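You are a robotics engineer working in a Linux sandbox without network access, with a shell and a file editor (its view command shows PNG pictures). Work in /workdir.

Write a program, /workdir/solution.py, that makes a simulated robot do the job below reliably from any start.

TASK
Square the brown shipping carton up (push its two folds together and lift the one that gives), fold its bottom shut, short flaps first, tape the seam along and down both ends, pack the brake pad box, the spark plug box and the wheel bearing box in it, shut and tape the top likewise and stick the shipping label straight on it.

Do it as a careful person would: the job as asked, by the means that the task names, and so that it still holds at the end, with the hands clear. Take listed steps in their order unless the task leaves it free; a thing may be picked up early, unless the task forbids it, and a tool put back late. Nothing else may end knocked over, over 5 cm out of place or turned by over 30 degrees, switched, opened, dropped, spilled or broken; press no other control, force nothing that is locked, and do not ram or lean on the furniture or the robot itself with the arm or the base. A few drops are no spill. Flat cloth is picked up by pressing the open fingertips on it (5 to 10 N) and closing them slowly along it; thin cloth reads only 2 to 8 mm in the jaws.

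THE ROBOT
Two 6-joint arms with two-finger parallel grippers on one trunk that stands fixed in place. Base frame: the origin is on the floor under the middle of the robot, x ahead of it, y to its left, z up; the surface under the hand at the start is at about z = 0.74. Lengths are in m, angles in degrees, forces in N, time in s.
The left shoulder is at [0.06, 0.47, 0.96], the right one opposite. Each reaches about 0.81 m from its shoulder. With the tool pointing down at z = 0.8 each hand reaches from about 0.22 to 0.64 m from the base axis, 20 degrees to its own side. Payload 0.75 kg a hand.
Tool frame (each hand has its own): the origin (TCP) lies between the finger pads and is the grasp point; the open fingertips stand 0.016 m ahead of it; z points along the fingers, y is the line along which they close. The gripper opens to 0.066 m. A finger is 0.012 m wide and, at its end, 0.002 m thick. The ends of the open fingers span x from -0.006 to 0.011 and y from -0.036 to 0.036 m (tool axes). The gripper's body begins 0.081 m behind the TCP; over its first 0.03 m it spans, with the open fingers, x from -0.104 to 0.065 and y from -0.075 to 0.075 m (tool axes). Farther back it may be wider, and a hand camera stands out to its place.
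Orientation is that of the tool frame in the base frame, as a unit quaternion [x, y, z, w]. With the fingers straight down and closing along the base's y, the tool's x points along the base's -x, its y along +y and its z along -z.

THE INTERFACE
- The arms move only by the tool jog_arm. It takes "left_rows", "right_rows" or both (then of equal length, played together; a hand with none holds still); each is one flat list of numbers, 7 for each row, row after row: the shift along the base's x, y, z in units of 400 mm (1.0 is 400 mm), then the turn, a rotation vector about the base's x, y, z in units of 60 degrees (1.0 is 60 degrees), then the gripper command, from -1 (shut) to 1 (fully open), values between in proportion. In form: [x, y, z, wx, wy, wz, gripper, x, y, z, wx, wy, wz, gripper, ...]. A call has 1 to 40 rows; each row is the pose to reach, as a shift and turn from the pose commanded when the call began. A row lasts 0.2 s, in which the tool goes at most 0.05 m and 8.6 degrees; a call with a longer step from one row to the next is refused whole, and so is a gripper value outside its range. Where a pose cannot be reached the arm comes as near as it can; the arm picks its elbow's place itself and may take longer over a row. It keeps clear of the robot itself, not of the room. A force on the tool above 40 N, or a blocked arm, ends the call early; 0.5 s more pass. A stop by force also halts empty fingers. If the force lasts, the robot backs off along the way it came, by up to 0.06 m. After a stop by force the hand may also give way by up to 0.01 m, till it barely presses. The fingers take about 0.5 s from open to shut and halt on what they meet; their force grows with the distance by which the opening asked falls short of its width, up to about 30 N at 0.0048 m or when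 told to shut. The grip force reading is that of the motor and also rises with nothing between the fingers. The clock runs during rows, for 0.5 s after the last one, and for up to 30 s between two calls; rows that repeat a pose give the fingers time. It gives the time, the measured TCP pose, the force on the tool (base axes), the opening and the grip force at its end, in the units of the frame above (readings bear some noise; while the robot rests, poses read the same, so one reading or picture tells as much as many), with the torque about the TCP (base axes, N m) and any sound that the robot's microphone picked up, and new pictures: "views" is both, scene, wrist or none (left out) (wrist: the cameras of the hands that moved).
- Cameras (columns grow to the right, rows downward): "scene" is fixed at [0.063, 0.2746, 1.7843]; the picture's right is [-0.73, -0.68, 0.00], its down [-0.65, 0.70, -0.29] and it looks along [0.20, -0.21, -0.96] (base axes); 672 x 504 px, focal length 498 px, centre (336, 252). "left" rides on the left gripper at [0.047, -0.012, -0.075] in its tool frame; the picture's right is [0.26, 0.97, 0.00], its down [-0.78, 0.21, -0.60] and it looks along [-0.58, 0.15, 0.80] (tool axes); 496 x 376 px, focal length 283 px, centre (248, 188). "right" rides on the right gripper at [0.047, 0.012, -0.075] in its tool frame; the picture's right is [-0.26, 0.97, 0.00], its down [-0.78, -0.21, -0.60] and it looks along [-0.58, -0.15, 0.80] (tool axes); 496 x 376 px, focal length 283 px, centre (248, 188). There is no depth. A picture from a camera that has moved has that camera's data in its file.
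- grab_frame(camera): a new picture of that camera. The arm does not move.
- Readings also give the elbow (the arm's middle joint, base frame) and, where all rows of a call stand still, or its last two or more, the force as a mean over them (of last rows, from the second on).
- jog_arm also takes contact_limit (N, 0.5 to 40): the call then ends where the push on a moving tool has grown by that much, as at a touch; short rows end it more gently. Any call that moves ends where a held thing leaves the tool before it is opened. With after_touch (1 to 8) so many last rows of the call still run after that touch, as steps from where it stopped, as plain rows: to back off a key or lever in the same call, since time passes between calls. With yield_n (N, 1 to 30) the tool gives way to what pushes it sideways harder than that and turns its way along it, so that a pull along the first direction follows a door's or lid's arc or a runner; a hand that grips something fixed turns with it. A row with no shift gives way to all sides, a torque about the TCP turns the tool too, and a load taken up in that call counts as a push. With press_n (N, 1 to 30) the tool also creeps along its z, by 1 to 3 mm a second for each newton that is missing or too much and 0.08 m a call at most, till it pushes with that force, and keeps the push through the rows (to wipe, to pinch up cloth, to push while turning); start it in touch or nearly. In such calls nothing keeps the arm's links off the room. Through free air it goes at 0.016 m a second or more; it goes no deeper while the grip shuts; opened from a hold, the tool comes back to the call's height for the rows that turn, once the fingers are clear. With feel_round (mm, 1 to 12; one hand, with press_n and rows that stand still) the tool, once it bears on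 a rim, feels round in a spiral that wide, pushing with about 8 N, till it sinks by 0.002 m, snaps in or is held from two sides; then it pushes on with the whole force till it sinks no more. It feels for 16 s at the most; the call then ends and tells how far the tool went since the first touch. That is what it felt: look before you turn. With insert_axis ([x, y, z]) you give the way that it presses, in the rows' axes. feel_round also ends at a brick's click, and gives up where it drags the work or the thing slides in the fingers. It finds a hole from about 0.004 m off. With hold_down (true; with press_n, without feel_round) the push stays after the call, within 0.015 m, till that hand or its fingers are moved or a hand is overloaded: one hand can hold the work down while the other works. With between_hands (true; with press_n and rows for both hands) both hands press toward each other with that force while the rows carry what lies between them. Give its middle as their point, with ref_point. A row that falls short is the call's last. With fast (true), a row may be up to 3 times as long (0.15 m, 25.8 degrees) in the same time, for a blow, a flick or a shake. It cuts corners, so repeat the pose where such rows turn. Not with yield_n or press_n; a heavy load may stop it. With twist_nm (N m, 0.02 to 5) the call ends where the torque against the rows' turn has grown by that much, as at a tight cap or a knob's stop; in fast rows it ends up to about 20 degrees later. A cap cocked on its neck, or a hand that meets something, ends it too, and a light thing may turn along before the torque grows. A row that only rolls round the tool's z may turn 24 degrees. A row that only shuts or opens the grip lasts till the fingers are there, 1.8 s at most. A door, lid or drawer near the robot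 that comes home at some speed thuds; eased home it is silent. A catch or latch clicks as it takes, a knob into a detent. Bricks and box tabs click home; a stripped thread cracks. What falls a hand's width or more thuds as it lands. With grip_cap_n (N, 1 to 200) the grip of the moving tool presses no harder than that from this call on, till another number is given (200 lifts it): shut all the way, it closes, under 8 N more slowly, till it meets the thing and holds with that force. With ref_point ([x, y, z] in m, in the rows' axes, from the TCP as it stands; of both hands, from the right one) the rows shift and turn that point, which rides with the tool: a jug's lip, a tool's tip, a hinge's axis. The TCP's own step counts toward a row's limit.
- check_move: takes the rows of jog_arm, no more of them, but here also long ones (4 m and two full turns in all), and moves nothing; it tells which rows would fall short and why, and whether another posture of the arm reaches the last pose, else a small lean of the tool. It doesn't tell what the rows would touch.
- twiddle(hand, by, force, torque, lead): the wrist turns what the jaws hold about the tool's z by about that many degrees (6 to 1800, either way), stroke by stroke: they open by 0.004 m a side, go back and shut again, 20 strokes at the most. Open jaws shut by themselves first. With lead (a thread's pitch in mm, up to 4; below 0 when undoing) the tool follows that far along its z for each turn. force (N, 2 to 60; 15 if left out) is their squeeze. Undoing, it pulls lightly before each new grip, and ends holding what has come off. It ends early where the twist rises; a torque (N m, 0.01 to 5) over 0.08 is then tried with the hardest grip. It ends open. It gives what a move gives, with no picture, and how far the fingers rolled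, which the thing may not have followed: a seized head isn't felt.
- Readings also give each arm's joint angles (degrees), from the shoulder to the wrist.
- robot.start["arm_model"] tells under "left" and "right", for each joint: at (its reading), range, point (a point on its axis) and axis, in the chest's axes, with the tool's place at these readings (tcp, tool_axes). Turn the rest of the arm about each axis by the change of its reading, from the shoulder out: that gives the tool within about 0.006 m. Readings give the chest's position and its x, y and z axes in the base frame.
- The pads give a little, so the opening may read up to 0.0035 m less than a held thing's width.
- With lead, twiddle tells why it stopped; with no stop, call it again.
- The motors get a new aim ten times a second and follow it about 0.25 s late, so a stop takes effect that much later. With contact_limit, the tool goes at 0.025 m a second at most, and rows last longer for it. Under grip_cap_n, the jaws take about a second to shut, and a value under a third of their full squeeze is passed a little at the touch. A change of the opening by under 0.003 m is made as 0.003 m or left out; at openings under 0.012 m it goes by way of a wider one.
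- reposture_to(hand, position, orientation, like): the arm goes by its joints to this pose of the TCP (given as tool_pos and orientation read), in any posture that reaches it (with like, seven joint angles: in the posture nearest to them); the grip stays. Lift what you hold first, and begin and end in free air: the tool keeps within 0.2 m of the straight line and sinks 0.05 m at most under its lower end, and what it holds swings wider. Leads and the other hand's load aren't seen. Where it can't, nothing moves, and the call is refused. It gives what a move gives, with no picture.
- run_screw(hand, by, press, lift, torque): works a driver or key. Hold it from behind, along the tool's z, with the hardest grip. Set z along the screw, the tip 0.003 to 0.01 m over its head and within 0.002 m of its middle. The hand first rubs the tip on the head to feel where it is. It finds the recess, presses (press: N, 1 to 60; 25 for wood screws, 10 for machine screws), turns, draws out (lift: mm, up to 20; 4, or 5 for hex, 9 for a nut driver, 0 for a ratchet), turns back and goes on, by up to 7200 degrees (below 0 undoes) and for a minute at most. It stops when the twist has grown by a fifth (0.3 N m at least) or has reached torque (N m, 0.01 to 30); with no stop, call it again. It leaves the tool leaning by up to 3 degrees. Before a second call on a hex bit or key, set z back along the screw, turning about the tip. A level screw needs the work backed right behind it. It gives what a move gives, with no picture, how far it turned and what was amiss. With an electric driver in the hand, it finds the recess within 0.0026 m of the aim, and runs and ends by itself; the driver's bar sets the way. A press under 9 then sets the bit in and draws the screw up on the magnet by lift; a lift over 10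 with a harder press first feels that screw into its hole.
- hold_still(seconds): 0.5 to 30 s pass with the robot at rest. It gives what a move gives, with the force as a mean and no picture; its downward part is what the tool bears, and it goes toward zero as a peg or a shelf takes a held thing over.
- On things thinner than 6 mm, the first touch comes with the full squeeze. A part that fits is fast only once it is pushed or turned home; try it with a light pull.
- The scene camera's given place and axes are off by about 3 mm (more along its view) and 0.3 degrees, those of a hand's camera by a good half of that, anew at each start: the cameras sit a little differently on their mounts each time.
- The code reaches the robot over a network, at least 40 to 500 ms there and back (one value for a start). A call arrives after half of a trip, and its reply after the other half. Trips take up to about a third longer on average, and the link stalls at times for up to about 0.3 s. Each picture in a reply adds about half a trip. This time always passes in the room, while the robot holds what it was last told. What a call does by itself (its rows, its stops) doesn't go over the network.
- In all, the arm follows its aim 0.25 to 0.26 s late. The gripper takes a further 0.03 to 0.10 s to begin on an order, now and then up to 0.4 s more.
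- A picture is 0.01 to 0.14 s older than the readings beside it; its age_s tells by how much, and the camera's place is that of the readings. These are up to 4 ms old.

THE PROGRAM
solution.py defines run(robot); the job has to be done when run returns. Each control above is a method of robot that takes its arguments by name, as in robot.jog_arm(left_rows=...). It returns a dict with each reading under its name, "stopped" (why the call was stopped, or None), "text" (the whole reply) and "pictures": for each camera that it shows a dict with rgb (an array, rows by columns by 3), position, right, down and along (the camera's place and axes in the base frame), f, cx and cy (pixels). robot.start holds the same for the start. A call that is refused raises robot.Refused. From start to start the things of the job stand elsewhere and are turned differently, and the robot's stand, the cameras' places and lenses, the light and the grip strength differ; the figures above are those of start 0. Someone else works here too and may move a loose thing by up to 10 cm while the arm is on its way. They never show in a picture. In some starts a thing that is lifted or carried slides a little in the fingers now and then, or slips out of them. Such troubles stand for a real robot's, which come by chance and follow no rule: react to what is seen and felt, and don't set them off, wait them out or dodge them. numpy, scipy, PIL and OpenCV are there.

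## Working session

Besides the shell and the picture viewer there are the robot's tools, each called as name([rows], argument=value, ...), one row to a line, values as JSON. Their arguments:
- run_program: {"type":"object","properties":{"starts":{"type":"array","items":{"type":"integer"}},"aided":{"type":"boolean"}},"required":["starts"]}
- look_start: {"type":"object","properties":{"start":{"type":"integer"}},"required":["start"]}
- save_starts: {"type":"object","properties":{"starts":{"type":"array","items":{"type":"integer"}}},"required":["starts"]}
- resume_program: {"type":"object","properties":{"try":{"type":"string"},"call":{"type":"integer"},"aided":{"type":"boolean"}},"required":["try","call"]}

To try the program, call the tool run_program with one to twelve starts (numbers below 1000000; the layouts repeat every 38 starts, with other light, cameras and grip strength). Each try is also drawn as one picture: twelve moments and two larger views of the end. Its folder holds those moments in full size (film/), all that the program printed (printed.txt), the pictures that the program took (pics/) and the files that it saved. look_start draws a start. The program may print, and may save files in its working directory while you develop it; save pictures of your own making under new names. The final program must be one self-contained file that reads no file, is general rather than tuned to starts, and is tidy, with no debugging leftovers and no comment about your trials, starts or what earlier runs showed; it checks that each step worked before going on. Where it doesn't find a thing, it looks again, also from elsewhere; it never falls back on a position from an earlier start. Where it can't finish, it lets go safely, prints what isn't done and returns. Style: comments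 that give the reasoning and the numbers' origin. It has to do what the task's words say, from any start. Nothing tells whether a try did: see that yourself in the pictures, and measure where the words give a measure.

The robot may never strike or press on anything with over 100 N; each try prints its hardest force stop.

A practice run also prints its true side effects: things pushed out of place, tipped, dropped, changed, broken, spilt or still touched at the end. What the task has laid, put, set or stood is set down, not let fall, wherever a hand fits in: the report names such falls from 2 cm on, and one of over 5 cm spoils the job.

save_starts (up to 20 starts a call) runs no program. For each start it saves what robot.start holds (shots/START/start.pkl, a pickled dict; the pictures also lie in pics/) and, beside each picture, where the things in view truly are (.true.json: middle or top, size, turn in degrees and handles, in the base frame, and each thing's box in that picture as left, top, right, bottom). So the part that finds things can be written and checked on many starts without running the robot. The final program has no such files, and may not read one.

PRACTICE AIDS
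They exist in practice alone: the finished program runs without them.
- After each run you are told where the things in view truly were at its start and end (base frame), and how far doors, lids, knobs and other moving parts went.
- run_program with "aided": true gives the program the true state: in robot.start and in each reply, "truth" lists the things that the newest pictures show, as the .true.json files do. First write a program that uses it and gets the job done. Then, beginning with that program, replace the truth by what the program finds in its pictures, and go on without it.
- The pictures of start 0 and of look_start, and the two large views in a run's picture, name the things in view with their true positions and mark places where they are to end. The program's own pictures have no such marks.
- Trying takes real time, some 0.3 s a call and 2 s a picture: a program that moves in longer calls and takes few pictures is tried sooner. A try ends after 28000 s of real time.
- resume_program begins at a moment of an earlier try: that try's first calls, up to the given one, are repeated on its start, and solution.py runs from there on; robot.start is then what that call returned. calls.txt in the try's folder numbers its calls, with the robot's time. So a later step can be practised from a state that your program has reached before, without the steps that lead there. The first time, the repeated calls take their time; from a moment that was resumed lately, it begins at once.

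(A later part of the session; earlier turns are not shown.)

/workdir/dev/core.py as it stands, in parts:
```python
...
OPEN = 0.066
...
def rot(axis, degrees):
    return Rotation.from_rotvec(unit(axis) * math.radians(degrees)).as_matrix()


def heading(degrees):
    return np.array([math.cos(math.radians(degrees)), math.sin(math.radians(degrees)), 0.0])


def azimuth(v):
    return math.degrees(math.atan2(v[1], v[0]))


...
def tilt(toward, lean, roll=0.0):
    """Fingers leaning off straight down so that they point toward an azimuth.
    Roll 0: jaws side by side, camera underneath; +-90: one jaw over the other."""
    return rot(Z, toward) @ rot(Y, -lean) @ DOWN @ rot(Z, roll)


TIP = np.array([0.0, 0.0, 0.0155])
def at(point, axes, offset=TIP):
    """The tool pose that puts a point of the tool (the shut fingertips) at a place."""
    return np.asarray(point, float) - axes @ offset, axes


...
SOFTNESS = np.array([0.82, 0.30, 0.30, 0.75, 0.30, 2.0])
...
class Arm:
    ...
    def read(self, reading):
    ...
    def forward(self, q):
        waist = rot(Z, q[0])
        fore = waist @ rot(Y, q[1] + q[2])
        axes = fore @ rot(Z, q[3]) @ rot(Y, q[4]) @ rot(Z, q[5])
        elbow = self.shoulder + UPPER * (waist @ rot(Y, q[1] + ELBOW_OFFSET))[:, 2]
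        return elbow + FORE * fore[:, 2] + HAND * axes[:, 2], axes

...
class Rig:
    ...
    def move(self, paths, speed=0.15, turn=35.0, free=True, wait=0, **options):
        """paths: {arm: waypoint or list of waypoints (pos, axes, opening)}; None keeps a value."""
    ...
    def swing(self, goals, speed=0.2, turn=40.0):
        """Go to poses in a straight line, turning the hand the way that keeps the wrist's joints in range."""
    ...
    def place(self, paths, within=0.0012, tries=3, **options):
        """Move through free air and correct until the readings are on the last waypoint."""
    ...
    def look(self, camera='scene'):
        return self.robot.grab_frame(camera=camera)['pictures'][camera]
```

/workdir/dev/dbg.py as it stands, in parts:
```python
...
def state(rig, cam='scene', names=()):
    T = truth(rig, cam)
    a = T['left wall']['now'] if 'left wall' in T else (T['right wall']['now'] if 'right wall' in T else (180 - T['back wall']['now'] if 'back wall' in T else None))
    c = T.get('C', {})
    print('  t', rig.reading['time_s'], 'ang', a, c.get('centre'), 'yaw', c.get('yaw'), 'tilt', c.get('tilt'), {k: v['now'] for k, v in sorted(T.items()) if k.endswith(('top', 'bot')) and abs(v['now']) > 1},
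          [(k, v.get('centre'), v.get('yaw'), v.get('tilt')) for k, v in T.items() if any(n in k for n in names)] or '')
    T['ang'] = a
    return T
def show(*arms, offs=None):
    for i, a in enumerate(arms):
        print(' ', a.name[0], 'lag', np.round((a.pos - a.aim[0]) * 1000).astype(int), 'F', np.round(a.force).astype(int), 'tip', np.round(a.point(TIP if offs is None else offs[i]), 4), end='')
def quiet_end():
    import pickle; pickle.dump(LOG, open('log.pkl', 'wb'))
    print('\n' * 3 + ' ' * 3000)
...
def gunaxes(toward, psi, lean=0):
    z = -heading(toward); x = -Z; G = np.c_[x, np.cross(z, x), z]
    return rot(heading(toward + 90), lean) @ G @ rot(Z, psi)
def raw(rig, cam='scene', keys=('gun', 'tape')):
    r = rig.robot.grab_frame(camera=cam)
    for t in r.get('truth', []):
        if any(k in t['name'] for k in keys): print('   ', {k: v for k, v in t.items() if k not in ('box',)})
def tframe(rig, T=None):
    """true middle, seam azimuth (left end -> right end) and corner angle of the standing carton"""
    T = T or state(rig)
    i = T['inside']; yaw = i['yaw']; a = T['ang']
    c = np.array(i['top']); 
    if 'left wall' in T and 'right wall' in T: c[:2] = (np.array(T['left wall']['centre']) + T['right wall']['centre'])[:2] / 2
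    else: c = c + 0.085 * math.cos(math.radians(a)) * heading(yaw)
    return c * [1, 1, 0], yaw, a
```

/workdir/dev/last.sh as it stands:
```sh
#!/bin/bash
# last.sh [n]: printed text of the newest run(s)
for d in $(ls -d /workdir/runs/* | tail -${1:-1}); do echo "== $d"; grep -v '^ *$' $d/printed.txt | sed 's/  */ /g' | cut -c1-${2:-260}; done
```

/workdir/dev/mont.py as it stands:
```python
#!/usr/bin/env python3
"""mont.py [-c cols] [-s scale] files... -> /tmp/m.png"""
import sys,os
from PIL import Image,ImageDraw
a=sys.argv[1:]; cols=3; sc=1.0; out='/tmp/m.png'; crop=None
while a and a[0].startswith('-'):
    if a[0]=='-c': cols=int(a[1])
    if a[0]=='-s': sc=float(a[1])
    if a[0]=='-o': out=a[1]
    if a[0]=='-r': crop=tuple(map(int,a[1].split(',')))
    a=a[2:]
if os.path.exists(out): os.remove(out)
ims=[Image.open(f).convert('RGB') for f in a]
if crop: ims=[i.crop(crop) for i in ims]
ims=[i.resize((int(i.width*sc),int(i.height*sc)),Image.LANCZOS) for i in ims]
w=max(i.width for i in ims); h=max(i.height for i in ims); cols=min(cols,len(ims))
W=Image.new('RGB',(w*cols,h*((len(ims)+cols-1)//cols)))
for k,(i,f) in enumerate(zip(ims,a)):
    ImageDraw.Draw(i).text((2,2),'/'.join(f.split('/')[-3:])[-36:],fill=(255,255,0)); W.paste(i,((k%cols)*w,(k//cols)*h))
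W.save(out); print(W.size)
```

resume_program(try="034_start14", call=65, aided=true)

```text
start 14: the program ran to its end; ended at 326 s after 28 calls; force stops 0; side effects: none; picture: runs/037_start14/film.png
truly, at the start (base frame, m): brown shipping carton middle [0.408, 0.105, 0.742], turned -90.0 degrees; brake pad box middle [0.298, 0.289, 0.755], turned -132.0 degrees; brown shipping carton inside top [0.363, 0.105, 0.828], turned -90.0 degrees; spark plug box middle [0.37, 0.435, 0.752], turned 118.0 degrees; wheel bearing box middle [0.273, -0.29, 0.752], turned -84.0 degrees; shipping label middle [0.493, 0.355, 0.815], turned -90.0 degrees; brown shipping carton back bottom flap middle [0.314, -0.065, 0.752], turned to 0.0 degrees (shut 90.0, open 0.0); label feeder middle [0.519, 0.355, 0.777], turned -90.0 degrees; brown shipping carton back wall middle [0.408, -0.065, 0.752], turned to 178.0 degrees (shut 90.0, open 0.0); brown shipping carton front bottom flap middle [0.314, 0.105, 0.742], turned to 0.0 degrees (shut 90.0, open 0.0); brown shipping carton left bottom flap middle [0.318, 0.14, 0.749], turned to 0.0 degrees (shut 90.0, open 0.0); brown shipping carton left wall middle [0.408, 0.14, 0.749], turned to 2.0 degrees (shut 90.0, open 0.0); brown shipping carton back top flap middle [0.502, -0.065, 0.752], turned to 0.0 degrees (shut 90.0, open 0.0); brown shipping carton front top flap middle [0.502, 0.105, 0.742], turned to 0.0 degrees (shut 90.0, open 0.0); brown shipping carton left top flap middle [0.498, 0.14, 0.749], turned to 0.0 degrees (shut 90.0, open 0.0); red tape gun middle [0.432, -0.331, 0.769], turned 10.0 degrees
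truly, at the end (base frame, m): brown shipping carton middle [0.316, 0.017, 0.876], turned -105.0 degrees; brake pad box middle [0.298, 0.289, 0.755], turned -132.0 degrees; brown shipping carton inside top [0.4, -0.005, 0.921], turned -105.0 degrees; wheel bearing box middle [0.273, -0.29, 0.752], turned -84.0 degrees; shipping label middle [0.493, 0.355, 0.815], turned -90.0 degrees; brown shipping carton left bottom flap middle [0.418, 0.071, 0.94], turned to 67.8 degrees (shut 90.0, open 0.0); brown shipping carton right bottom flap middle [0.38, -0.085, 0.929], turned to 82.5 degrees (shut 90.0, open 0.0); brown shipping carton right wall middle [0.368, -0.126, 0.876], turned to 87.7 degrees (shut 90.0, open 0.0); brown shipping carton left wall middle [0.43, 0.11, 0.876], turned to 87.7 degrees (shut 90.0, open 0.0); brown shipping carton front bottom flap middle [0.316, 0.017, 0.97], turned to -0.3 degrees (shut 90.0, open 0.0); brown shipping carton back bottom flap middle [0.483, -0.034, 0.97], turned to -0.9 degrees (shut 90.0, open 0.0); brown shipping carton back wall middle [0.482, -0.033, 0.876], turned to 92.3 degrees (shut 90.0, open 0.0); brown shipping carton left top flap middle [0.43, 0.11, 0.787], turned to -0.0 degrees (shut 90.0, open 0.0); brown shipping carton front top flap middle [0.316, 0.017, 0.783], turned to 0.6 degrees (shut 90.0, open 0.0); brown shipping carton back top flap middle [0.481, -0.033, 0.783], turned to 1.2 degrees (shut 90.0, open 0.0); red tape gun middle [0.432, -0.331, 0.769], turned 10.0 degrees
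truly, parts that move: brown shipping carton back bottom flap turns from 90 (shut) to 0 (open) degrees: 0 at the start, -1 to 0 on the way, -0.9 at the end; brown shipping carton back wall turns from 90 (shut) to 0 (open) degrees: 178 at the start, 92.3 to 178 on the way, 92.3 at the end; brown shipping carton front bottom flap turns from 90 (shut) to 0 (open) degrees: 0 at the start, -0.4 to 0 on the way, -0.3 at the end; brown shipping carton left bottom flap turns from 90 (shut) to 0 (open) degrees: 0 at the start, 0 to 112.9 on the way, 67.8 at the end; brown shipping carton left wall turns from 90 (shut) to 0 (open) degrees: 2 at the start, 2 to 87.7 on the way, 87.7 at the end; brown shipping carton back top flap turns from 90 (shut) to 0 (open) degrees: 0 at the start, 0 to 1.4 on the way, 1.2 at the end; brown shipping carton front top flap turns from 90 (shut) to 0 (open) degrees: 0 at the start, 0 to 1.4 on the way, 0.6 at the end; brown shipping carton left top flap turns from 90 (shut) to 0 (open) degrees: 0 at the start, 0 to 0 on the way, -0 at the end
```

```bash
cd /workdir; dev/last.sh
```

```text
== /workdir/runs/037_start14
 t 86.5 ang 87.7 [0.307, 0.012, 0.876] yaw -104.0 tilt 90 {'front top': 1.4, 'left bot': 54.0, 'right bot': 62.8} 
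[ 0.3905 -0.012 0. ] -104.0 87.7
 t 89.6 ang 87.6 [0.31, 0.015, 0.876] yaw -104.0 tilt 90 {'front top': 1.1, 'left bot': 111.6, 'right bot': 124.1} 
 t 89.6 ang 87.6 [0.31, 0.015, 0.876] yaw -104.0 tilt 90 {'front top': 1.1, 'left bot': 111.6, 'right bot': 124.2} 
 t 92.8 ang 87.5 [0.31, 0.015, 0.876] yaw -104.0 tilt 90 {'left bot': 59.2, 'right bot': 66.7} 
 t 95.8 ang 87.7 [0.313, 0.018, 0.876] yaw -104.0 tilt 90 {'left bot': 111.3, 'right bot': 126.1} 
 t 95.8 ang 87.7 [0.313, 0.018, 0.876] yaw -104.0 tilt 90 {'left bot': 111.7, 'right bot': 126.7} 
 t 129.6 ang 87.7 [0.313, 0.017, 0.876] yaw -104.0 tilt 90 {'left bot': 67.1, 'right bot': 85.2} 
 t 132.5 ang 87.7 [0.314, 0.018, 0.876] yaw -105.0 tilt 90 {'back top': 1.1, 'left bot': 112.8, 'right bot': 127.9} 
 t 132.5 ang 87.7 [0.314, 0.018, 0.876] yaw -105.0 tilt 90 {'back top': 1.1, 'left bot': 112.9, 'right bot': 127.9} 
 t 197.2 ang 87.7 [0.315, 0.017, 0.876] yaw -105.0 tilt 90 {'back top': 1.1, 'left bot': 67.8, 'right bot': 85.5} 
 t 200.2 ang 87.7 [0.316, 0.018, 0.876] yaw -105.0 tilt 90 {'back top': 1.3, 'left bot': 112.3, 'right bot': 128.3} 
 t 200.2 ang 87.6 [0.316, 0.018, 0.876] yaw -105.0 tilt 90 {'back top': 1.3, 'left bot': 112.3, 'right bot': 128.3} 
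 t 326.2 ang 87.7 [0.316, 0.017, 0.876] yaw -105.0 tilt 90 {'back top': 1.2, 'left bot': 67.8, 'right bot': 82.5} 
```

```bash
cd /workdir
cat > dev/e17.py <<'E'
def run(robot):
    rig=Rig(robot); L,R=rig.arms
    def go(seq,fn,speed=0.05,turn=20,**kw):
        w=[fn(*s) for s in seq]; rig.move({L:[x[0] for x in w],R:[x[1] for x in w]},speed=speed,free=False,turn=turn,**kw); show(L,R); return state(rig)
    c,yaw,a=tframe(rig); print(c,yaw,a); u=heading(yaw); v=heading(yaw+90); H=0.9235
    def short(ang,r=0.055,F=3,off=0.004):
        out=[]
        for s in (-1,1):
            t=math.radians(ang); o=s*u; n=math.sin(t)*Z+math.cos(t)*o
            A=tilt(yaw,15,0) if s<0 else rot(u,10)@tilt(yaw,0,0)
            P=c+0.12*o+H*Z+r*(math.cos(t)*Z-math.sin(t)*o)+off*n+(0.012*v if s>0 else 0)
            out.append(at(P,A,TIP+[-0.006*np.clip(5*A[:,0]@n,-1,1),0,0])+(0.0,-F*n))
        return out
    w=short(90,0.05,0,0.11); print(w[1][1][:,2]); rig.swing({L:w[0],R:w[1]}); w=short(70,0.05,0,0.015); rig.place({L:w[0],R:w[1]}); state(rig)
    go([(90,0.05),(105,0.05),(120,0.05),(135,0.05),(145,0.05)],short)
    robot.hold_still(seconds=20); state(rig)
    go([(135,0.05,0),(120,0.05,0),(105,0.05,0),(90,0.05,0),(90,0.05,0,0.11)],short)
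    c,yaw,a=tframe(rig); print(c,yaw,a); v=heading(yaw+90); H=0.9275
    def long(ang,lean,r=0.06,F=2,off=0.004):
        out=[]
        for s in (1,-1):
            t=math.radians(ang); o=s*v; n=math.sin(t)*Z+math.cos(t)*o; A=tilt(azimuth(-o)+(40 if s>0 else 0),lean,0)
            P=c+0.085*o+H*Z+r*(math.cos(t)*Z-math.sin(t)*o)+off*n
            out.append(at(P,A,TIP+[-0.006*np.clip(5*A[:,0]@n,-1,1),0,0])+(0.0,-F*n))
        return out
    w=long(0,45,0.12,0,0.03); rig.swing({L:w[0],R:w[1]}); w=long(0,45,0.07,0,0.015); rig.place({L:w[0],R:w[1]}); state(rig)
    go([(0,45,0.07,0),(10,45,0.07)],long,speed=0.02)
    go([(20,45,0.065),(30,45,0.06)],long,speed=0.03)
    go([(45,45,0.055),(60,45,0.055)],long)
    go([(75,45,0.055),(90,45,0.055,4)],long)
    go([(95,45,0.055,5)],long); robot.hold_still(seconds=15); state(rig)
    go([(90,45,0.055,0),(70,45,0.055,0),(50,45,0.055,0),(30,45,0.055,0)],long)
    quiet_end()
E
cat dev/core.py dev/dbg.py dev/e17.py > solution.py
```

```text
(no output)
```

resume_program(try="036_start14", call=99, aided=true)

```text
start 14: the program crashed; ended at 218 s after 14 calls; force stops 0; side effects: none; picture: runs/038_start14/film.png
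truly, at the start (base frame, m): brown shipping carton middle [0.408, 0.105, 0.742], turned -90.0 degrees; brake pad box middle [0.298, 0.289, 0.755], turned -132.0 degrees; brown shipping carton inside top [0.363, 0.105, 0.828], turned -90.0 degrees; spark plug box middle [0.37, 0.435, 0.752], turned 118.0 degrees; wheel bearing box middle [0.273, -0.29, 0.752], turned -84.0 degrees; shipping label middle [0.493, 0.355, 0.815], turned -90.0 degrees; brown shipping carton back bottom flap middle [0.314, -0.065, 0.752], turned to 0.0 degrees (shut 90.0, open 0.0); label feeder middle [0.519, 0.355, 0.777], turned -90.0 degrees; brown shipping carton back wall middle [0.408, -0.065, 0.752], turned to 178.0 degrees (shut 90.0, open 0.0); brown shipping carton front bottom flap middle [0.314, 0.105, 0.742], turned to 0.0 degrees (shut 90.0, open 0.0); brown shipping carton left bottom flap middle [0.318, 0.14, 0.749], turned to 0.0 degrees (shut 90.0, open 0.0); brown shipping carton left wall middle [0.408, 0.14, 0.749], turned to 2.0 degrees (shut 90.0, open 0.0); brown shipping carton back top flap middle [0.502, -0.065, 0.752], turned to 0.0 degrees (shut 90.0, open 0.0); brown shipping carton front top flap middle [0.502, 0.105, 0.742], turned to 0.0 degrees (shut 90.0, open 0.0); brown shipping carton left top flap middle [0.498, 0.14, 0.749], turned to 0.0 degrees (shut 90.0, open 0.0); red tape gun middle [0.432, -0.331, 0.769], turned 10.0 degrees
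truly, at the end (base frame, m): brown shipping carton middle [0.338, -0.112, 0.876], turned -36.0 degrees; brake pad box middle [0.298, 0.289, 0.755], turned -132.0 degrees; spark plug box middle [0.37, 0.435, 0.752], turned 118.0 degrees; wheel bearing box middle [0.273, -0.29, 0.752], turned -84.0 degrees; shipping label middle [0.493, 0.355, 0.815], turned -90.0 degrees; brown shipping carton left bottom flap middle [0.326, 0.002, 0.921], turned to 92.8 degrees (shut 90.0, open 0.0); brown shipping carton right bottom flap middle [0.456, -0.088, 0.921], turned to 92.6 degrees (shut 90.0, open 0.0); brown shipping carton back bottom flap middle [0.445, 0.026, 0.97], turned to -0.9 degrees (shut 90.0, open 0.0); brown shipping carton front bottom flap middle [0.338, -0.111, 0.97], turned to 0.6 degrees (shut 90.0, open 0.0); brown shipping carton left wall middle [0.292, 0.028, 0.876], turned to 87.7 degrees (shut 90.0, open 0.0); brown shipping carton right wall middle [0.49, -0.114, 0.876], turned to 87.7 degrees (shut 90.0, open 0.0); brown shipping carton back wall middle [0.444, 0.025, 0.876], turned to 92.3 degrees (shut 90.0, open 0.0); brown shipping carton left top flap middle [0.292, 0.028, 0.787], turned to -0.0 degrees (shut 90.0, open 0.0); brown shipping carton back top flap middle [0.444, 0.025, 0.783], turned to 0.7 degrees (shut 90.0, open 0.0); brown shipping carton front top flap middle [0.338, -0.111, 0.783], turned to 0.5 degrees (shut 90.0, open 0.0); red tape gun middle [0.432, -0.331, 0.769], turned 10.0 degrees
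truly, parts that move: brown shipping carton back bottom flap turns from 90 (shut) to 0 (open) degrees: 0 at the start, -0.9 to 0 on the way, -0.9 at the end; brown shipping carton back wall turns from 90 (shut) to 0 (open) degrees: 178 at the start, 92.2 to 178 on the way, 92.3 at the end; brown shipping carton front bottom flap turns from 90 (shut) to 0 (open) degrees: 0 at the start, -0.2 to 0.8 on the way, 0.6 at the end; brown shipping carton left bottom flap turns from 90 (shut) to 0 (open) degrees: 0 at the start, 0 to 147.3 on the way, 92.8 at the end; brown shipping carton left wall turns from 90 (shut) to 0 (open) degrees: 2 at the start, 2 to 87.8 on the way, 87.7 at the end; brown shipping carton back top flap turns from 90 (shut) to 0 (open) degrees: 0 at the start, 0 to 1.1 on the way, 0.7 at the end; brown shipping carton front top flap turns from 90 (shut) to 0 (open) degrees: 0 at the start, 0 to 0.5 on the way, 0.5 at the end; brown shipping carton left top flap turns from 90 (shut) to 0 (open) degrees: 0 at the start, 0 to 0 on the way, -0 at the end
  t 179.6 ang 87.8 [0.338, -0.112, 0.876] yaw -36.0 tilt 90 {'left bot': 75.3, 'right bot': 85.9} 
[ 0.391  -0.0435  0.    ] -36.0 87.8
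[ 0.1021  0.1405 -0.9848]
  t 189.2 ang 87.8 [0.338, -0.112, 0.876] yaw -36.0 tilt 90 {'left bot': 75.3, 'right bot': 85.9} 
  l lag [1 1 1] F [ 6 -9  2] tip [0.3252 0.0055 0.8874]  r lag [ 3 -3  5] F [-1  2  3] tip [ 0.4675 -0.0844  0.8896]  t 192.3 ang 87.1 [0.338, -0.113, 0.876] yaw -35.0 tilt 90 {'left bot': 146.6, 'right bot': 138.0} 
  t 192.3 ang 87.1 [0.338, -0.113, 0.876] yaw -35.0 tilt 90 {'left bot': 147.3, 'right bot': 138.1} 
  l lag [-2  1  4] F [-5  8 -4] tip [ 0.3369 -0.005   1.0394]  r lag [1 0 6] F [-8 -8 -3] tip [ 0.4554 -0.075   1.0396]  t 217.8 ang 87.7 [0.338, -0.112, 0.876] yaw -36.0 tilt 90 {'left bot': 92.8, 'right bot': 92.6} 
  t 217.8 ang 87.7 [0.338, -0.112, 0.876] yaw -36.0 tilt 90 {'left bot': 92.8, 'right bot': 92.6} 
Traceback (most recent call last):
  File "solution.py", line 315, in run
    c,yaw,a=tframe(rig); print(c,yaw,a); v=heading(yaw+90); H=0.9275
            ~~~~~~^^^^^
  File "solution.py", line 293, in tframe
    i = T['inside']; yaw = i['yaw']; a = T['ang']
        ~^^^^^^^^^^
KeyError: 'inside'
```

```bash
cd /workdir; dev/last.sh
```

```text
== /workdir/runs/038_start14
 t 179.6 ang 87.8 [0.338, -0.112, 0.876] yaw -36.0 tilt 90 {'left bot': 75.3, 'right bot': 85.9} 
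[ 0.391 -0.0435 0. ] -36.0 87.8
[ 0.1021 0.1405 -0.9848]
 t 189.2 ang 87.8 [0.338, -0.112, 0.876] yaw -36.0 tilt 90 {'left bot': 75.3, 'right bot': 85.9} 
 l lag [1 1 1] F [ 6 -9 2] tip [0.3252 0.0055 0.8874] r lag [ 3 -3 5] F [-1 2 3] tip [ 0.4675 -0.0844 0.8896] t 192.3 ang 87.1 [0.338, -0.113, 0.876] yaw -35.0 tilt 90 {'left bot': 146.6, 'right bot': 138.0} 
 t 192.3 ang 87.1 [0.338, -0.113, 0.876] yaw -35.0 tilt 90 {'left bot': 147.3, 'right bot': 138.1} 
 l lag [-2 1 4] F [-5 8 -4] tip [ 0.3369 -0.005 1.0394] r lag [1 0 6] F [-8 -8 -3] tip [ 0.4554 -0.075 1.0396] t 217.8 ang 87.7 [0.338, -0.112, 0.876] yaw -36.0 tilt 90 {'left bot': 92.8, 'right bot': 92.6} 
 t 217.8 ang 87.7 [0.338, -0.112, 0.876] yaw -36.0 tilt 90 {'left bot': 92.8, 'right bot': 92.6} 
Traceback (most recent call last):
 File "solution.py", line 315, in run
 c,yaw,a=tframe(rig); print(c,yaw,a); v=heading(yaw+90); H=0.9275
 ~~~~~~^^^^^
 File "solution.py", line 293, in tframe
 i = T['inside']; yaw = i['yaw']; a = T['ang']
 ~^^^^^^^^^^
KeyError: 'inside'
```

```bash
cd /workdir; python - <<'E'
s=open('dev/dbg.py').read()
i=s.index('def tframe')
s=s[:i]+'''def tframe(rig, T=None):
    """true middle, seam azimuth (left end -> right end) and corner angle of the standing carton"""
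    T = T or state(rig)
    yaw = next(T[k]['yaw'] for k in ('C', 'inside') if k in T); a = T['ang']
    for p, q in (('left wall', 'right wall'), ('C', 'back wall'), ('front bot', 'back bot')):
        if p in T and q in T: return (np.array(T[p]['centre']) + T[q]['centre']) / 2 * [1, 1, 0], yaw, a
    return np.array(T['C']['centre']) * [1, 1, 0] + 0.087 * heading(yaw + 90), yaw, a
'''
open('dev/dbg.py','w').write(s)
s=open('dev/e17.py').read()
a=s.index("    def short"); b=s.index("    c,yaw,a=tframe(rig); print(c,yaw,a); v=")
open('dev/e18.py','w').write(s[:a]+s[b:])
E
tail -2 runs/038_start14/calls.txt; cat dev/core.py dev/dbg.py dev/e18.py > solution.py
```

```text
112 218.0 s grab_frame
113 218.3 s grab_frame
```

resume_program(try="038_start14", call=113, aided=true)

```text
start 14: the program ran to its end; ended at 253 s after 20 calls; force stops 0; side effects: sp carton back bottom is still touched; picture: runs/039_start14/film.png
truly, at the start (base frame, m): brown shipping carton middle [0.408, 0.105, 0.742], turned -90.0 degrees; brake pad box middle [0.298, 0.289, 0.755], turned -132.0 degrees; brown shipping carton inside top [0.363, 0.105, 0.828], turned -90.0 degrees; spark plug box middle [0.37, 0.435, 0.752], turned 118.0 degrees; wheel bearing box middle [0.273, -0.29, 0.752], turned -84.0 degrees; shipping label middle [0.493, 0.355, 0.815], turned -90.0 degrees; brown shipping carton back bottom flap middle [0.314, -0.065, 0.752], turned to 0.0 degrees (shut 90.0, open 0.0); label feeder middle [0.519, 0.355, 0.777], turned -90.0 degrees; brown shipping carton back wall middle [0.408, -0.065, 0.752], turned to 178.0 degrees (shut 90.0, open 0.0); brown shipping carton front bottom flap middle [0.314, 0.105, 0.742], turned to 0.0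 degrees (shut 90.0, open 0.0); brown shipping carton left bottom flap middle [0.318, 0.14, 0.749], turned to 0.0 degrees (shut 90.0, open 0.0); brown shipping carton left wall middle [0.408, 0.14, 0.749], turned to 2.0 degrees (shut 90.0, open 0.0); brown shipping carton back top flap middle [0.502, -0.065, 0.752], turned to 0.0 degrees (shut 90.0, open 0.0); brown shipping carton front top flap middle [0.502, 0.105, 0.742], turned to 0.0 degrees (shut 90.0, open 0.0); brown shipping carton left top flap middle [0.498, 0.14, 0.749], turned to 0.0 degrees (shut 90.0, open 0.0); red tape gun middle [0.432, -0.331, 0.769], turned 10.0 degrees
truly, at the end (base frame, m): brown shipping carton middle [0.377, -0.051, 0.876], turned -43.0 degrees; brake pad box middle [0.298, 0.289, 0.755], turned -132.0 degrees; brown shipping carton inside top [0.436, 0.013, 0.921], turned -43.0 degrees; wheel bearing box middle [0.273, -0.29, 0.752], turned -84.0 degrees; shipping label middle [0.493, 0.355, 0.815], turned -90.0 degrees; brown shipping carton front bottom flap middle [0.377, -0.05, 0.97], turned to 1.4 degrees (shut 90.0, open 0.0); brown shipping carton back bottom flap middle [0.48, 0.05, 0.959], turned to 43.2 degrees (shut 90.0, open 0.0); brown shipping carton left bottom flap middle [0.38, 0.063, 0.922], turned to 91.2 degrees (shut 90.0, open 0.0); brown shipping carton right bottom flap middle [0.497, -0.042, 0.924], turned to 89.4 degrees (shut 90.0, open 0.0); brown shipping carton back wall middle [0.5, 0.071, 0.876], turned to 92.3 degrees (shut 90.0, open 0.0); brown shipping carton left wall middle [0.35, 0.094, 0.876], turned to 87.7 degrees (shut 90.0, open 0.0); brown shipping carton right wall middle [0.527, -0.073, 0.876], turned to 87.7 degrees (shut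 90.0, open 0.0); brown shipping carton front top flap middle [0.376, -0.051, 0.783], turned to -0.8 degrees (shut 90.0, open 0.0); brown shipping carton back top flap middle [0.499, 0.071, 0.783], turned to 1.2 degrees (shut 90.0, open 0.0); brown shipping carton left top flap middle [0.35, 0.094, 0.787], turned to -0.0 degrees (shut 90.0, open 0.0); brown shipping carton right top flap middle [0.527, -0.073, 0.787], turned to -0.0 degrees (shut 90.0, open 0.0)
truly, parts that move: brown shipping carton back bottom flap turns from 90 (shut) to 0 (open) degrees: 0 at the start, -0.9 to 75.9 on the way, 43.2 at the end; brown shipping carton back wall turns from 90 (shut) to 0 (open) degrees: 178 at the start, 92.2 to 178 on the way, 92.3 at the end; brown shipping carton front bottom flap turns from 90 (shut) to 0 (open) degrees: 0 at the start, 0 to 13 on the way, 1.4 at the end; brown shipping carton left bottom flap turns from 90 (shut) to 0 (open) degrees: 0 at the start, 0 to 147.3 on the way, 91.2 at the end; brown shipping carton left wall turns from 90 (shut) to 0 (open) degrees: 2 at the start, 2 to 87.8 on the way, 87.7 at the end; brown shipping carton back top flap turns from 90 (shut) to 0 (open) degrees: 0 at the start, 0 to 7 on the way, 1.2 at the end; brown shipping carton front top flap turns from 90 (shut) to 0 (open) degrees: 0 at the start, -0.8 to 0.5 on the way, -0.8 at the end; brown shipping carton left top flap turns from 90 (shut) to 0 (open) degrees: 0 at the start, 0 to 0 on the way, -0 at the end
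```

```bash
cd /workdir; dev/last.sh
```

```text
== /workdir/runs/039_start14
 t 218.3 ang 87.7 [0.338, -0.112, 0.876] yaw -36.0 tilt 90 {'left bot': 92.8, 'right bot': 92.6} 
[ 0.391 -0.0435 0. ] -36.0 87.7
 t 218.3 ang 87.7 [0.338, -0.112, 0.876] yaw -36.0 tilt 90 {'left bot': 92.8, 'right bot': 92.6} 
[ 0.391 -0.0435 0. ] -36.0 87.7
 t 224.7 ang 87.7 [0.338, -0.112, 0.876] yaw -36.0 tilt 90 {'left bot': 92.8, 'right bot': 92.6} 
 l lag [4 2 0] F [-2 5 0] tip [0.4397 0.0245 0.9925] r lag [-1 -1 -1] F [-4 -6 -1] tip [ 0.3423 -0.11 0.9922] t 227.1 ang 87.7 [0.338, -0.109, 0.876] yaw -36.0 tilt 90 {'back bot': 5.6, 'front bot': 5.7, 'left bot': 92.8, 'right bot': 92.6} 
 l lag [18 12 3] F [5 6 5] tip [0.4441 0.018 0.9824] r lag [-4 -2 -4] F [ -8 -10 2] tip [ 0.3505 -0.0965 0.9734] t 229.0 ang 87.7 [0.342, -0.097, 0.876] yaw -39.0 tilt 90 {'back bot': 18.0, 'back top': 2.9, 'front bot': 13.0, 'left bot': 92.8, 'right bot': 92.
 l lag [21 15 0] F [2 6 4] tip [ 0.4361 -0.0008 0.9627] r lag [-6 -2 -6] F [-7 -9 0] tip [ 0.3646 -0.0741 0.956 ] t 230.7 ang 87.7 [0.362, -0.07, 0.876] yaw -43.0 tilt 90 {'back bot': 67.2, 'back top': 3.6, 'front bot': 7.5, 'left bot': 92.8, 'right bot': 90.7
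 l lag [-4 -4 -1] F [ 1 -2 7] tip [ 0.4045 -0.028 0.9348] r lag [-5 -1 -8] F [-1 1 3] tip [ 0.3712 -0.0653 0.9278] t 232.4 ang 87.7 [0.374, -0.059, 0.876] yaw -43.0 tilt 90 {'back bot': 69.8, 'back top': 5.8, 'front bot': 1.5, 'left bot': 91.6, 'right bot': 90
 l lag [-4 -4 -4] F [ 1 -1 6] tip [ 0.4046 -0.0275 0.927 ] r lag [ -6 -2 -11] F [0 1 2] tip [ 0.3701 -0.0659 0.92 ] t 233.6 ang 87.7 [0.376, -0.056, 0.876] yaw -43.0 tilt 90 {'back bot': 75.3, 'back top': 6.9, 'front bot': 1.5, 'left bot': 91.4, 'right bot': 8
 t 233.6 ang 87.7 [0.376, -0.056, 0.876] yaw -43.0 tilt 90 {'back bot': 75.9, 'back top': 6.9, 'front bot': 1.5, 'left bot': 91.4, 'right bot': 89.8} 
 l lag [ 0 -3 -3] F [ 7 -7 0] tip [0.4264 0.0055 0.9719] r lag [0 0 0] F [3 5 0] tip [ 0.3526 -0.0962 0.9729] t 252.2 ang 87.7 [0.377, -0.051, 0.876] yaw -43.0 tilt 90 {'back bot': 43.2, 'back top': 1.2, 'front bot': 1.4, 'left bot': 91.2, 'right bot': 89.4} 
```

```bash
cd /workdir
cat > dev/e18.py <<'E'
def compliance(a):
    q=a.joints; here=a.forward(q)[0]
    J=np.array([a.forward(q+0.01*e)[0]-here for e in np.eye(6)])/math.radians(0.01)
    return J.T@np.diag(np.radians(SOFTNESS))@J
def run(robot):
    rig=Rig(robot); L,R=rig.arms
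    extra={L:np.zeros(3),R:np.zeros(3)}
    def go(seq,fn,speed=0.05,turn=20,gain=0.6,**kw):
        w=[fn(*s) for s in seq]; rig.move({a:[x[i][:3]+(x[i][3]+extra[a],) for x in w] for i,a in enumerate((L,R))},speed=speed,free=False,turn=turn,**kw); show(L,R)
        for a in (L,R): extra[a]=extra[a]+gain*np.linalg.solve(compliance(a)+0.001*np.eye(3),a.aim[0]-a.pos)
        print(np.round(extra[L],1),np.round(extra[R],1)); return state(rig)
    c,yaw,a=tframe(rig); print(c,yaw,a); v=heading(yaw+90); u=heading(yaw); H=0.9275
    def long(ang,lean,r=0.06,g=1,off=0.004):
        out=[]
        for s in (1,-1):
            t=math.radians(ang); o=s*v; n=math.sin(t)*Z+math.cos(t)*o; A=tilt(azimuth(-o)+(40 if s>0 else 0),lean,0)
            P=c+0.085*o+H*Z+r*(math.cos(t)*Z-math.sin(t)*o)+off*n
            out.append(at(P,A,TIP+[-0.006*np.clip(5*A[:,0]@n,-1,1),0,0])+(0.0,-g*0.45*min(ang/44,1)/r*n))
        return out
    w=long(0,45,0.12,0,0.03); rig.swing({L:w[0],R:w[1]}); w=long(0,45,0.072,0,0.015); rig.place({L:w[0],R:w[1]}); state(rig)
    print(np.round(compliance(L)*1000,1),np.round(compliance(R)*1000,1))
    go([(0,45,0.072),(10,45,0.072)],long,speed=0.02)
    go([(20,45,0.071)],long,speed=0.03)
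    go([(30,45,0.070)],long,speed=0.03)
    go([(42,45,0.068)],long,speed=0.03)
    go([(55,45,0.066)],long,speed=0.03)
    go([(70,47,0.064)],long)
    go([(82,50,0.062)],long)
    go([(90,50,0.06)],long,gain=0); robot.hold_still(seconds=20); state(rig)
    extra[L]*=0; extra[R]*=0
    go([(80,50,0.06,0.7),(65,47,0.06,0.3),(50,45,0.06,0),(30,45,0.06,0)],long)
    quiet_end()
E
cat dev/core.py dev/dbg.py dev/e18.py > solution.py
```

```text
(no output)
```

resume_program(try="038_start14", call=113, aided=true)

```text
start 14: the program ran to its end; ended at 262 s after 26 calls; force stops 0; side effects: none; picture: runs/040_start14/film.png
truly, at the start (base frame, m): brown shipping carton middle [0.408, 0.105, 0.742], turned -90.0 degrees; brake pad box middle [0.298, 0.289, 0.755], turned -132.0 degrees; brown shipping carton inside top [0.363, 0.105, 0.828], turned -90.0 degrees; spark plug box middle [0.37, 0.435, 0.752], turned 118.0 degrees; wheel bearing box middle [0.273, -0.29, 0.752], turned -84.0 degrees; shipping label middle [0.493, 0.355, 0.815], turned -90.0 degrees; brown shipping carton back bottom flap middle [0.314, -0.065, 0.752], turned to 0.0 degrees (shut 90.0, open 0.0); label feeder middle [0.519, 0.355, 0.777], turned -90.0 degrees; brown shipping carton back wall middle [0.408, -0.065, 0.752], turned to 178.0 degrees (shut 90.0, open 0.0); brown shipping carton front bottom flap middle [0.314, 0.105, 0.742], turned to 0.0 degrees (shut 90.0, open 0.0); brown shipping carton left bottom flap middle [0.318, 0.14, 0.749], turned to 0.0 degrees (shut 90.0, open 0.0); brown shipping carton left wall middle [0.408, 0.14, 0.749], turned to 2.0 degrees (shut 90.0, open 0.0); brown shipping carton back top flap middle [0.502,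 -0.065, 0.752], turned to 0.0 degrees (shut 90.0, open 0.0); brown shipping carton front top flap middle [0.502, 0.105, 0.742], turned to 0.0 degrees (shut 90.0, open 0.0); brown shipping carton left top flap middle [0.498, 0.14, 0.749], turned to 0.0 degrees (shut 90.0, open 0.0); red tape gun middle [0.432, -0.331, 0.769], turned 10.0 degrees
truly, at the end (base frame, m): brown shipping carton middle [0.342, -0.104, 0.876], turned -37.0 degrees; brake pad box middle [0.298, 0.289, 0.755], turned -132.0 degrees; brown shipping carton inside top [0.394, -0.035, 0.921], turned -37.0 degrees; wheel bearing box middle [0.273, -0.29, 0.752], turned -84.0 degrees; shipping label middle [0.493, 0.355, 0.815], turned -90.0 degrees; brown shipping carton back bottom flap middle [0.431, 0.003, 0.953], turned to 53.1 degrees (shut 90.0, open 0.0); brown shipping carton front bottom flap middle [0.363, -0.076, 0.953], turned to 53.4 degrees (shut 90.0, open 0.0); brown shipping carton back wall middle [0.452, 0.031, 0.876], turned to 92.3 degrees (shut 90.0, open 0.0); brown shipping carton left bottom flap middle [0.333, 0.01, 0.923], turned to 89.9 degrees (shut 90.0, open 0.0); brown shipping carton right bottom flap middle [0.461, -0.083, 0.924], turned to 88.9 degrees (shut 90.0, open 0.0); brown shipping carton left wall middle [0.3, 0.037, 0.876], turned to 87.7 degrees (shut 90.0, open 0.0); brown shipping carton front top flap middle [0.343, -0.103, 0.783], turned to 0.9 degrees (shut 90.0, open 0.0); brown shipping carton back top flap middle [0.451, 0.03, 0.783], turned to 2.2 degrees (shut 90.0, open 0.0); brown shipping carton left top flap middle [0.3, 0.037, 0.787], turned to -0.0 degrees (shut 90.0, open 0.0); brown shipping carton right top flap middle [0.494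, -0.11, 0.787], turned to -0.0 degrees (shut 90.0, open 0.0); red tape gun middle [0.432, -0.331, 0.769], turned 10.0 degrees
truly, parts that move: brown shipping carton back bottom flap turns from 90 (shut) to 0 (open) degrees: 0 at the start, -0.9 to 89.7 on the way, 53.1 at the end; brown shipping carton back wall turns from 90 (shut) to 0 (open) degrees: 178 at the start, 92.3 to 178 on the way, 92.3 at the end; brown shipping carton front bottom flap turns from 90 (shut) to 0 (open) degrees: 0 at the start, 0 to 90.3 on the way, 53.4 at the end; brown shipping carton left bottom flap turns from 90 (shut) to 0 (open) degrees: 0 at the start, 0 to 92.8 on the way, 89.9 at the end; brown shipping carton left wall turns from 90 (shut) to 0 (open) degrees: 2 at the start, 2 to 87.7 on the way, 87.7 at the end; brown shipping carton back top flap turns from 90 (shut) to 0 (open) degrees: 0 at the start, 0 to 5.5 on the way, 2.2 at the end; brown shipping carton front top flap turns from 90 (shut) to 0 (open) degrees: 0 at the start, -1.6 to 0.9 on the way, 0.9 at the end; brown shipping carton left top flap turns from 90 (shut) to 0 (open) degrees: 0 at the start, 0 to 0 on the way, -0 at the end
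```

```bash
cd /workdir; dev/last.sh
```

```text
== /workdir/runs/040_start14
 t 218.3 ang 87.7 [0.338, -0.112, 0.876] yaw -36.0 tilt 90 {'left bot': 92.8, 'right bot': 92.6} 
[ 0.391 -0.043 0. ] -36.0 87.7
 t 225.3 ang 87.7 [0.338, -0.112, 0.876] yaw -36.0 tilt 90 {'left bot': 92.8, 'right bot': 92.6} 
[[ 2.9 2.2 0.2]
 [ 2.2 2.4 -0.3]
 [ 0.2 -0.3 2.6]] [[ 1.8 -1.1 0.4]
 [-1.1 1.3 0.4]
 [ 0.4 0.4 2. ]]
 l lag [6 3 0] F [-1 5 0] tip [0.4415 0.0258 0.9947] r lag [-1 0 -1] F [-4 -6 0] tip [ 0.3429 -0.1083 0.9935][-1. 0.2 0.1] [ 0.1 -0. 0.2]
 t 227.9 ang 87.7 [0.339, -0.107, 0.876] yaw -37.0 tilt 90 {'back bot': 5.4, 'front bot': 5.5, 'left bot': 92.8, 'right bot': 92.6} 
 l lag [7 4 1] F [4 4 5] tip [0.4357 0.0172 0.9928] r lag [-1 -1 -1] F [-6 -8 0] tip [ 0.3494 -0.0993 0.9901][-1.9 0.1 -0.1] [0.4 0.3 0.4]
 t 229.4 ang 87.7 [0.34, -0.106, 0.876] yaw -37.0 tilt 90 {'back bot': 14.2, 'back top': 1.2, 'front bot': 14.2, 'left bot': 92.8, 'right bot': 92.6} 
 l lag [ 4 1 -2] F [2 9 1] tip [0.4266 0.0042 0.9859] r lag [ 0 0 -1] F [-6 -9 2] tip [ 0.3567 -0.09 0.9845][-2.7 0.5 0.3] [0.5 0.4 0.6]
 t 231.0 ang 87.7 [0.34, -0.106, 0.876] yaw -37.0 tilt 90 {'back bot': 27.8, 'back top': 1.4, 'front bot': 25.8, 'left bot': 92.8, 'right bot': 92.5} 
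 l lag [ 1 1 -7] F [ 0 10 1] tip [ 0.4168 -0.0088 0.9751] r lag [ 0 -1 -4] F [-5 -8 2] tip [ 0.3651 -0.0792 0.9757][-2.9 0.5 1.4] [0.5 0.4 1.3]
 t 232.6 ang 87.7 [0.34, -0.107, 0.876] yaw -37.0 tilt 90 {'back bot': 44.5, 'front bot': 41.2, 'left bot': 92.8, 'right bot': 92.5} 
 l lag [-4 -4 -5] F [0 8 3] tip [ 0.4063 -0.024 0.9675] r lag [-1 -2 -6] F [-7 -9 4] tip [ 0.3729 -0.0693 0.9662][-2.8 1.3 2.3] [0.7 0.8 2.4]
 t 234.1 ang 87.7 [0.342, -0.104, 0.876] yaw -37.0 tilt 90 {'back bot': 60.9, 'back top': 3.5, 'front bot': 54.6, 'left bot': 92.8, 'right bot': 92.5} 
 l lag [-5 -4 -4] F [4 1 5] tip [ 0.4014 -0.0295 0.9536] r lag [ 1 -1 -1] F [-1 -4 8] tip [ 0.3794 -0.0618 0.9566][-2.4 1.9 3. ] [0.4 0.8 2.6]
 t 235.4 ang 87.7 [0.345, -0.1, 0.876] yaw -37.0 tilt 90 {'back bot': 73.3, 'back top': 5.5, 'front bot': 67.6, 'front top': -1.6, 'left bot': 92.8, 'right bot': 92.5} 
 l lag [-7 -5 -4] F [ 1 -1 6] tip [ 0.3981 -0.0318 0.941 ] r lag [ 3 -2 0] F [ 0 -1 7] tip [ 0.3825 -0.061 0.9452][-1.9 2.6 3.6] [-0.1 0.9 2.5]
 t 236.8 ang 87.7 [0.344, -0.1, 0.876] yaw -37.0 tilt 90 {'back bot': 84.1, 'back top': 5.4, 'front bot': 81.5, 'front top': -1.4, 'left bot': 92.8, 'right bot': 92.5} 
 l lag [ 0 1 -3] F [ 1 -1 6] tip [ 0.4061 -0.026 0.9328] r lag [ 3 -1 1] F [1 0 9] tip [ 0.3819 -0.0616 0.937 ][-1.9 2.6 3.6] [-0.1 0.9 2.5]
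 t 238.0 ang 87.7 [0.343, -0.102, 0.876] yaw -37.0 tilt 90 {'back bot': 88.7, 'back top': 3.6, 'front bot': 90.3, 'left bot': 92.8, 'right bot': 92.5} 
 t 238.0 ang 87.7 [0.343, -0.102, 0.876] yaw -37.0 tilt 90 {'back bot': 89.7, 'back top': 3.6, 'front bot': 90.3, 'left bot': 92.8, 'right bot': 92.4} 
 l lag [ 1 -2 -5] F [ 6 -6 -1] tip [0.4266 0.005 0.974 ] r lag [1 1 0] F [2 5 0] tip [ 0.3546 -0.0928 0.9767][-0.8 1. 1. ] [-0.3 -0.4 0.2]
 t 261.7 ang 87.7 [0.342, -0.104, 0.876] yaw -37.0 tilt 90 {'back bot': 53.1, 'back top': 2.2, 'front bot': 53.4, 'left bot': 89.9, 'right bot': 88.9} 
```

```bash
cd /workdir
tail -1 runs/040_start14/calls.txt
cat > dev/e19.py <<'E'
def run(robot):
    rig=Rig(robot); L,R=rig.arms
    c,yaw,a=tframe(rig); print(c,yaw,a); v=heading(yaw+90); u=heading(yaw); H=0.9315
    ROLLER=np.array([0.1415,-0.0485,0]); GRIP=np.array([-0.042,-0.017,-0.002])
    G0=rot(Z,10); g=np.array([0.432,-0.331,0.769]); p=g+G0@GRIP; A=G0@tilt(0,33)
    AL=tilt(yaw,38,0)
    def hold(s,z,F=0): return at(c+s*u+z*Z,AL,TIP+[0.004,0,0])+(OPEN,-F*Z)
    rig.move({L:(L.pos+0.06*Z,),R:(R.pos+0.03*Z-0.08*v,)})
    rig.swing({R:(p+0.12*Z,A,OPEN),L:hold(-0.03,1.03)})
    rig.place({R:(p+0.035*Z,A),L:hold(-0.03,0.985)},speed=0.1)
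    rig.place({R:(p,A)},speed=0.05)
    rig.move({R:(None,None,0)},wait=5,free=False); print(R.width,R.squeeze)
    rig.move({R:(p+0.1*Z,A,None,3*Z)},speed=0.05,free=False)
    rig.move({R:(p+0.32*Z,A)},speed=0.1,free=False)
    rig.move({L:[hold(-0.03,0.965,1),hold(-0.03,H,12)]},speed=0.03,free=False); show(L); state(rig)
    def pose(s,z,psi,F=(0,0)):
        G=gunaxes(yaw+90,psi); return c+s*u+z*Z+G@(GRIP-ROLLER),G@tilt(0,40),None,3*Z+F[0]*u+F[1]*Z
    rig.swing({R:pose(0.17,0.90,3)[:2]}); rig.place({R:pose(0.16,0.885,3)}); show(R); raw(rig); rig.look('left')
    quiet_end()
E
cat dev/core.py dev/dbg.py dev/e19.py > solution.py
```

```text
139 261.9 s grab_frame
```

resume_program(try="040_start14", call=139, aided=true)

```text
start 14: the program ran to its end; ended at 291 s after 18 calls; force stops 0; side effects: sp carton back bottom is still touched; sp carton front bottom is still touched; sp gun is still touched; picture: runs/041_start14/film.png
truly, at the start (base frame, m): brown shipping carton middle [0.408, 0.105, 0.742], turned -90.0 degrees; brake pad box middle [0.298, 0.289, 0.755], turned -132.0 degrees; brown shipping carton inside top [0.363, 0.105, 0.828], turned -90.0 degrees; spark plug box middle [0.37, 0.435, 0.752], turned 118.0 degrees; wheel bearing box middle [0.273, -0.29, 0.752], turned -84.0 degrees; shipping label middle [0.493, 0.355, 0.815], turned -90.0 degrees; brown shipping carton back bottom flap middle [0.314, -0.065, 0.752], turned to 0.0 degrees (shut 90.0, open 0.0); label feeder middle [0.519, 0.355, 0.777], turned -90.0 degrees; brown shipping carton back wall middle [0.408, -0.065, 0.752], turned to 178.0 degrees (shut 90.0, open 0.0); brown shipping carton front bottom flap middle [0.314, 0.105, 0.742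], turned to 0.0 degrees (shut 90.0, open 0.0); brown shipping carton left bottom flap middle [0.318, 0.14, 0.749], turned to 0.0 degrees (shut 90.0, open 0.0); brown shipping carton left wall middle [0.408, 0.14, 0.749], turned to 2.0 degrees (shut 90.0, open 0.0); brown shipping carton back top flap middle [0.502, -0.065, 0.752], turned to 0.0 degrees (shut 90.0, open 0.0); brown shipping carton front top flap middle [0.502, 0.105, 0.742], turned to 0.0 degrees (shut 90.0, open 0.0); brown shipping carton left top flap middle [0.498, 0.14, 0.749], turned to 0.0 degrees (shut 90.0, open 0.0); red tape gun middle [0.432, -0.331, 0.769], turned 10.0 degrees
truly, at the end (base frame, m): brown shipping carton middle [0.342, -0.104, 0.876], turned -37.0 degrees; brake pad box middle [0.298, 0.289, 0.755], turned -132.0 degrees; brown shipping carton inside top [0.394, -0.035, 0.921], turned -37.0 degrees; spark plug box middle [0.37, 0.435, 0.752], turned 118.0 degrees; wheel bearing box middle [0.273, -0.29, 0.752], turned -84.0 degrees; shipping label middle [0.493, 0.355, 0.815], turned -90.0 degrees; brown shipping carton left bottom flap middle [0.333, 0.009, 0.923], turned to 90.0 degrees (shut 90.0, open 0.0); brown shipping carton front bottom flap middle [0.368, -0.07, 0.927], turned to 90.3 degrees (shut 90.0, open 0.0); brown shipping carton back bottom flap middle [0.426, -0.004, 0.927], turned to 90.3 degrees (shut 90.0, open 0.0); red tape gun middle [0.557, -0.154, 1.031], turned -54.0 degrees; brown shipping carton left wall middle [0.3, 0.036, 0.876], turned to 87.7 degrees (shut 90.0, open 0.0); brown shipping carton back wall middle [0.452, 0.03, 0.876], turned to 92.3 degrees (shut 90.0, open 0.0); brown shipping carton right bottom flap middle [0.461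, -0.083, 0.923], turned to 90.0 degrees (shut 90.0, open 0.0); brown shipping carton right wall middle [0.494, -0.11, 0.876], turned to 87.7 degrees (shut 90.0, open 0.0); brown shipping carton left top flap middle [0.3, 0.036, 0.787], turned to -0.0 degrees (shut 90.0, open 0.0); brown shipping carton right top flap middle [0.494, -0.11, 0.787], turned to -0.0 degrees (shut 90.0, open 0.0)
truly, parts that move: brown shipping carton back bottom flap turns from 90 (shut) to 0 (open) degrees: 0 at the start, -0.9 to 90.3 on the way, 90.3 at the end; brown shipping carton back wall turns from 90 (shut) to 0 (open) degrees: 178 at the start, 92.3 to 178 on the way, 92.3 at the end; brown shipping carton front bottom flap turns from 90 (shut) to 0 (open) degrees: 0 at the start, 0 to 90.3 on the way, 90.3 at the end; brown shipping carton left bottom flap turns from 90 (shut) to 0 (open) degrees: 0 at the start, 0 to 92.8 on the way, 90 at the end; brown shipping carton left wall turns from 90 (shut) to 0 (open) degrees: 2 at the start, 2 to 87.7 on the way, 87.7 at the end; brown shipping carton back top flap turns from 90 (shut) to 0 (open) degrees: 0 at the start, 0 to 5.5 on the way, 1.9 at the end; brown shipping carton front top flap turns from 90 (shut) to 0 (open) degrees: 0 at the start, -1.6 to 1.1 on the way, 1.1 at the end; brown shipping carton left top flap turns from 90 (shut) to 0 (open) degrees: 0 at the start, 0 to 0 on the way, -0 at the end
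```

```bash
cd /workdir; dev/last.sh; d=$(ls -d runs/* | tail -1); tail -1 $d/calls.txt; python dev/mont.py -c 2 $(ls $d/pics/*.png | tail -2)
```

```text
== /workdir/runs/041_start14
 t 261.9 ang 87.7 [0.342, -0.104, 0.876] yaw -37.0 tilt 90 {'back bot': 53.1, 'back top': 2.2, 'front bot': 53.4, 'left bot': 89.9, 'right bot': 88.9} 
[ 0.397 -0.0365 0. ] -37.0 87.7
0.022 30.0
 l lag [ 1 -1 1] F [-4 3 22] tip [ 0.3762 -0.021 0.9347] t 280.5 ang 87.7 [0.342, -0.104, 0.876] yaw -37.0 tilt 90 {'back bot': 90.3, 'back top': 2.0, 'front bot': 90.3, 'left bot': 90.0, 'right bot': 90.0} 
 r lag [0 0 0] F [ 0 0 -5] tip [ 0.5511 -0.1357 1.0583] {'name': 'red tape gun', 'centre': [0.557, -0.154, 1.031], 'size': [0.307, 0.125, 0.058], 'yaw': -54.0, 'tilt': 89, 'foot_top_z': [0.874, 1.187], 'handles': [[0.54, -0.14, 1.123]]}
157 290.5 s grab_frame
(1344, 504)
```

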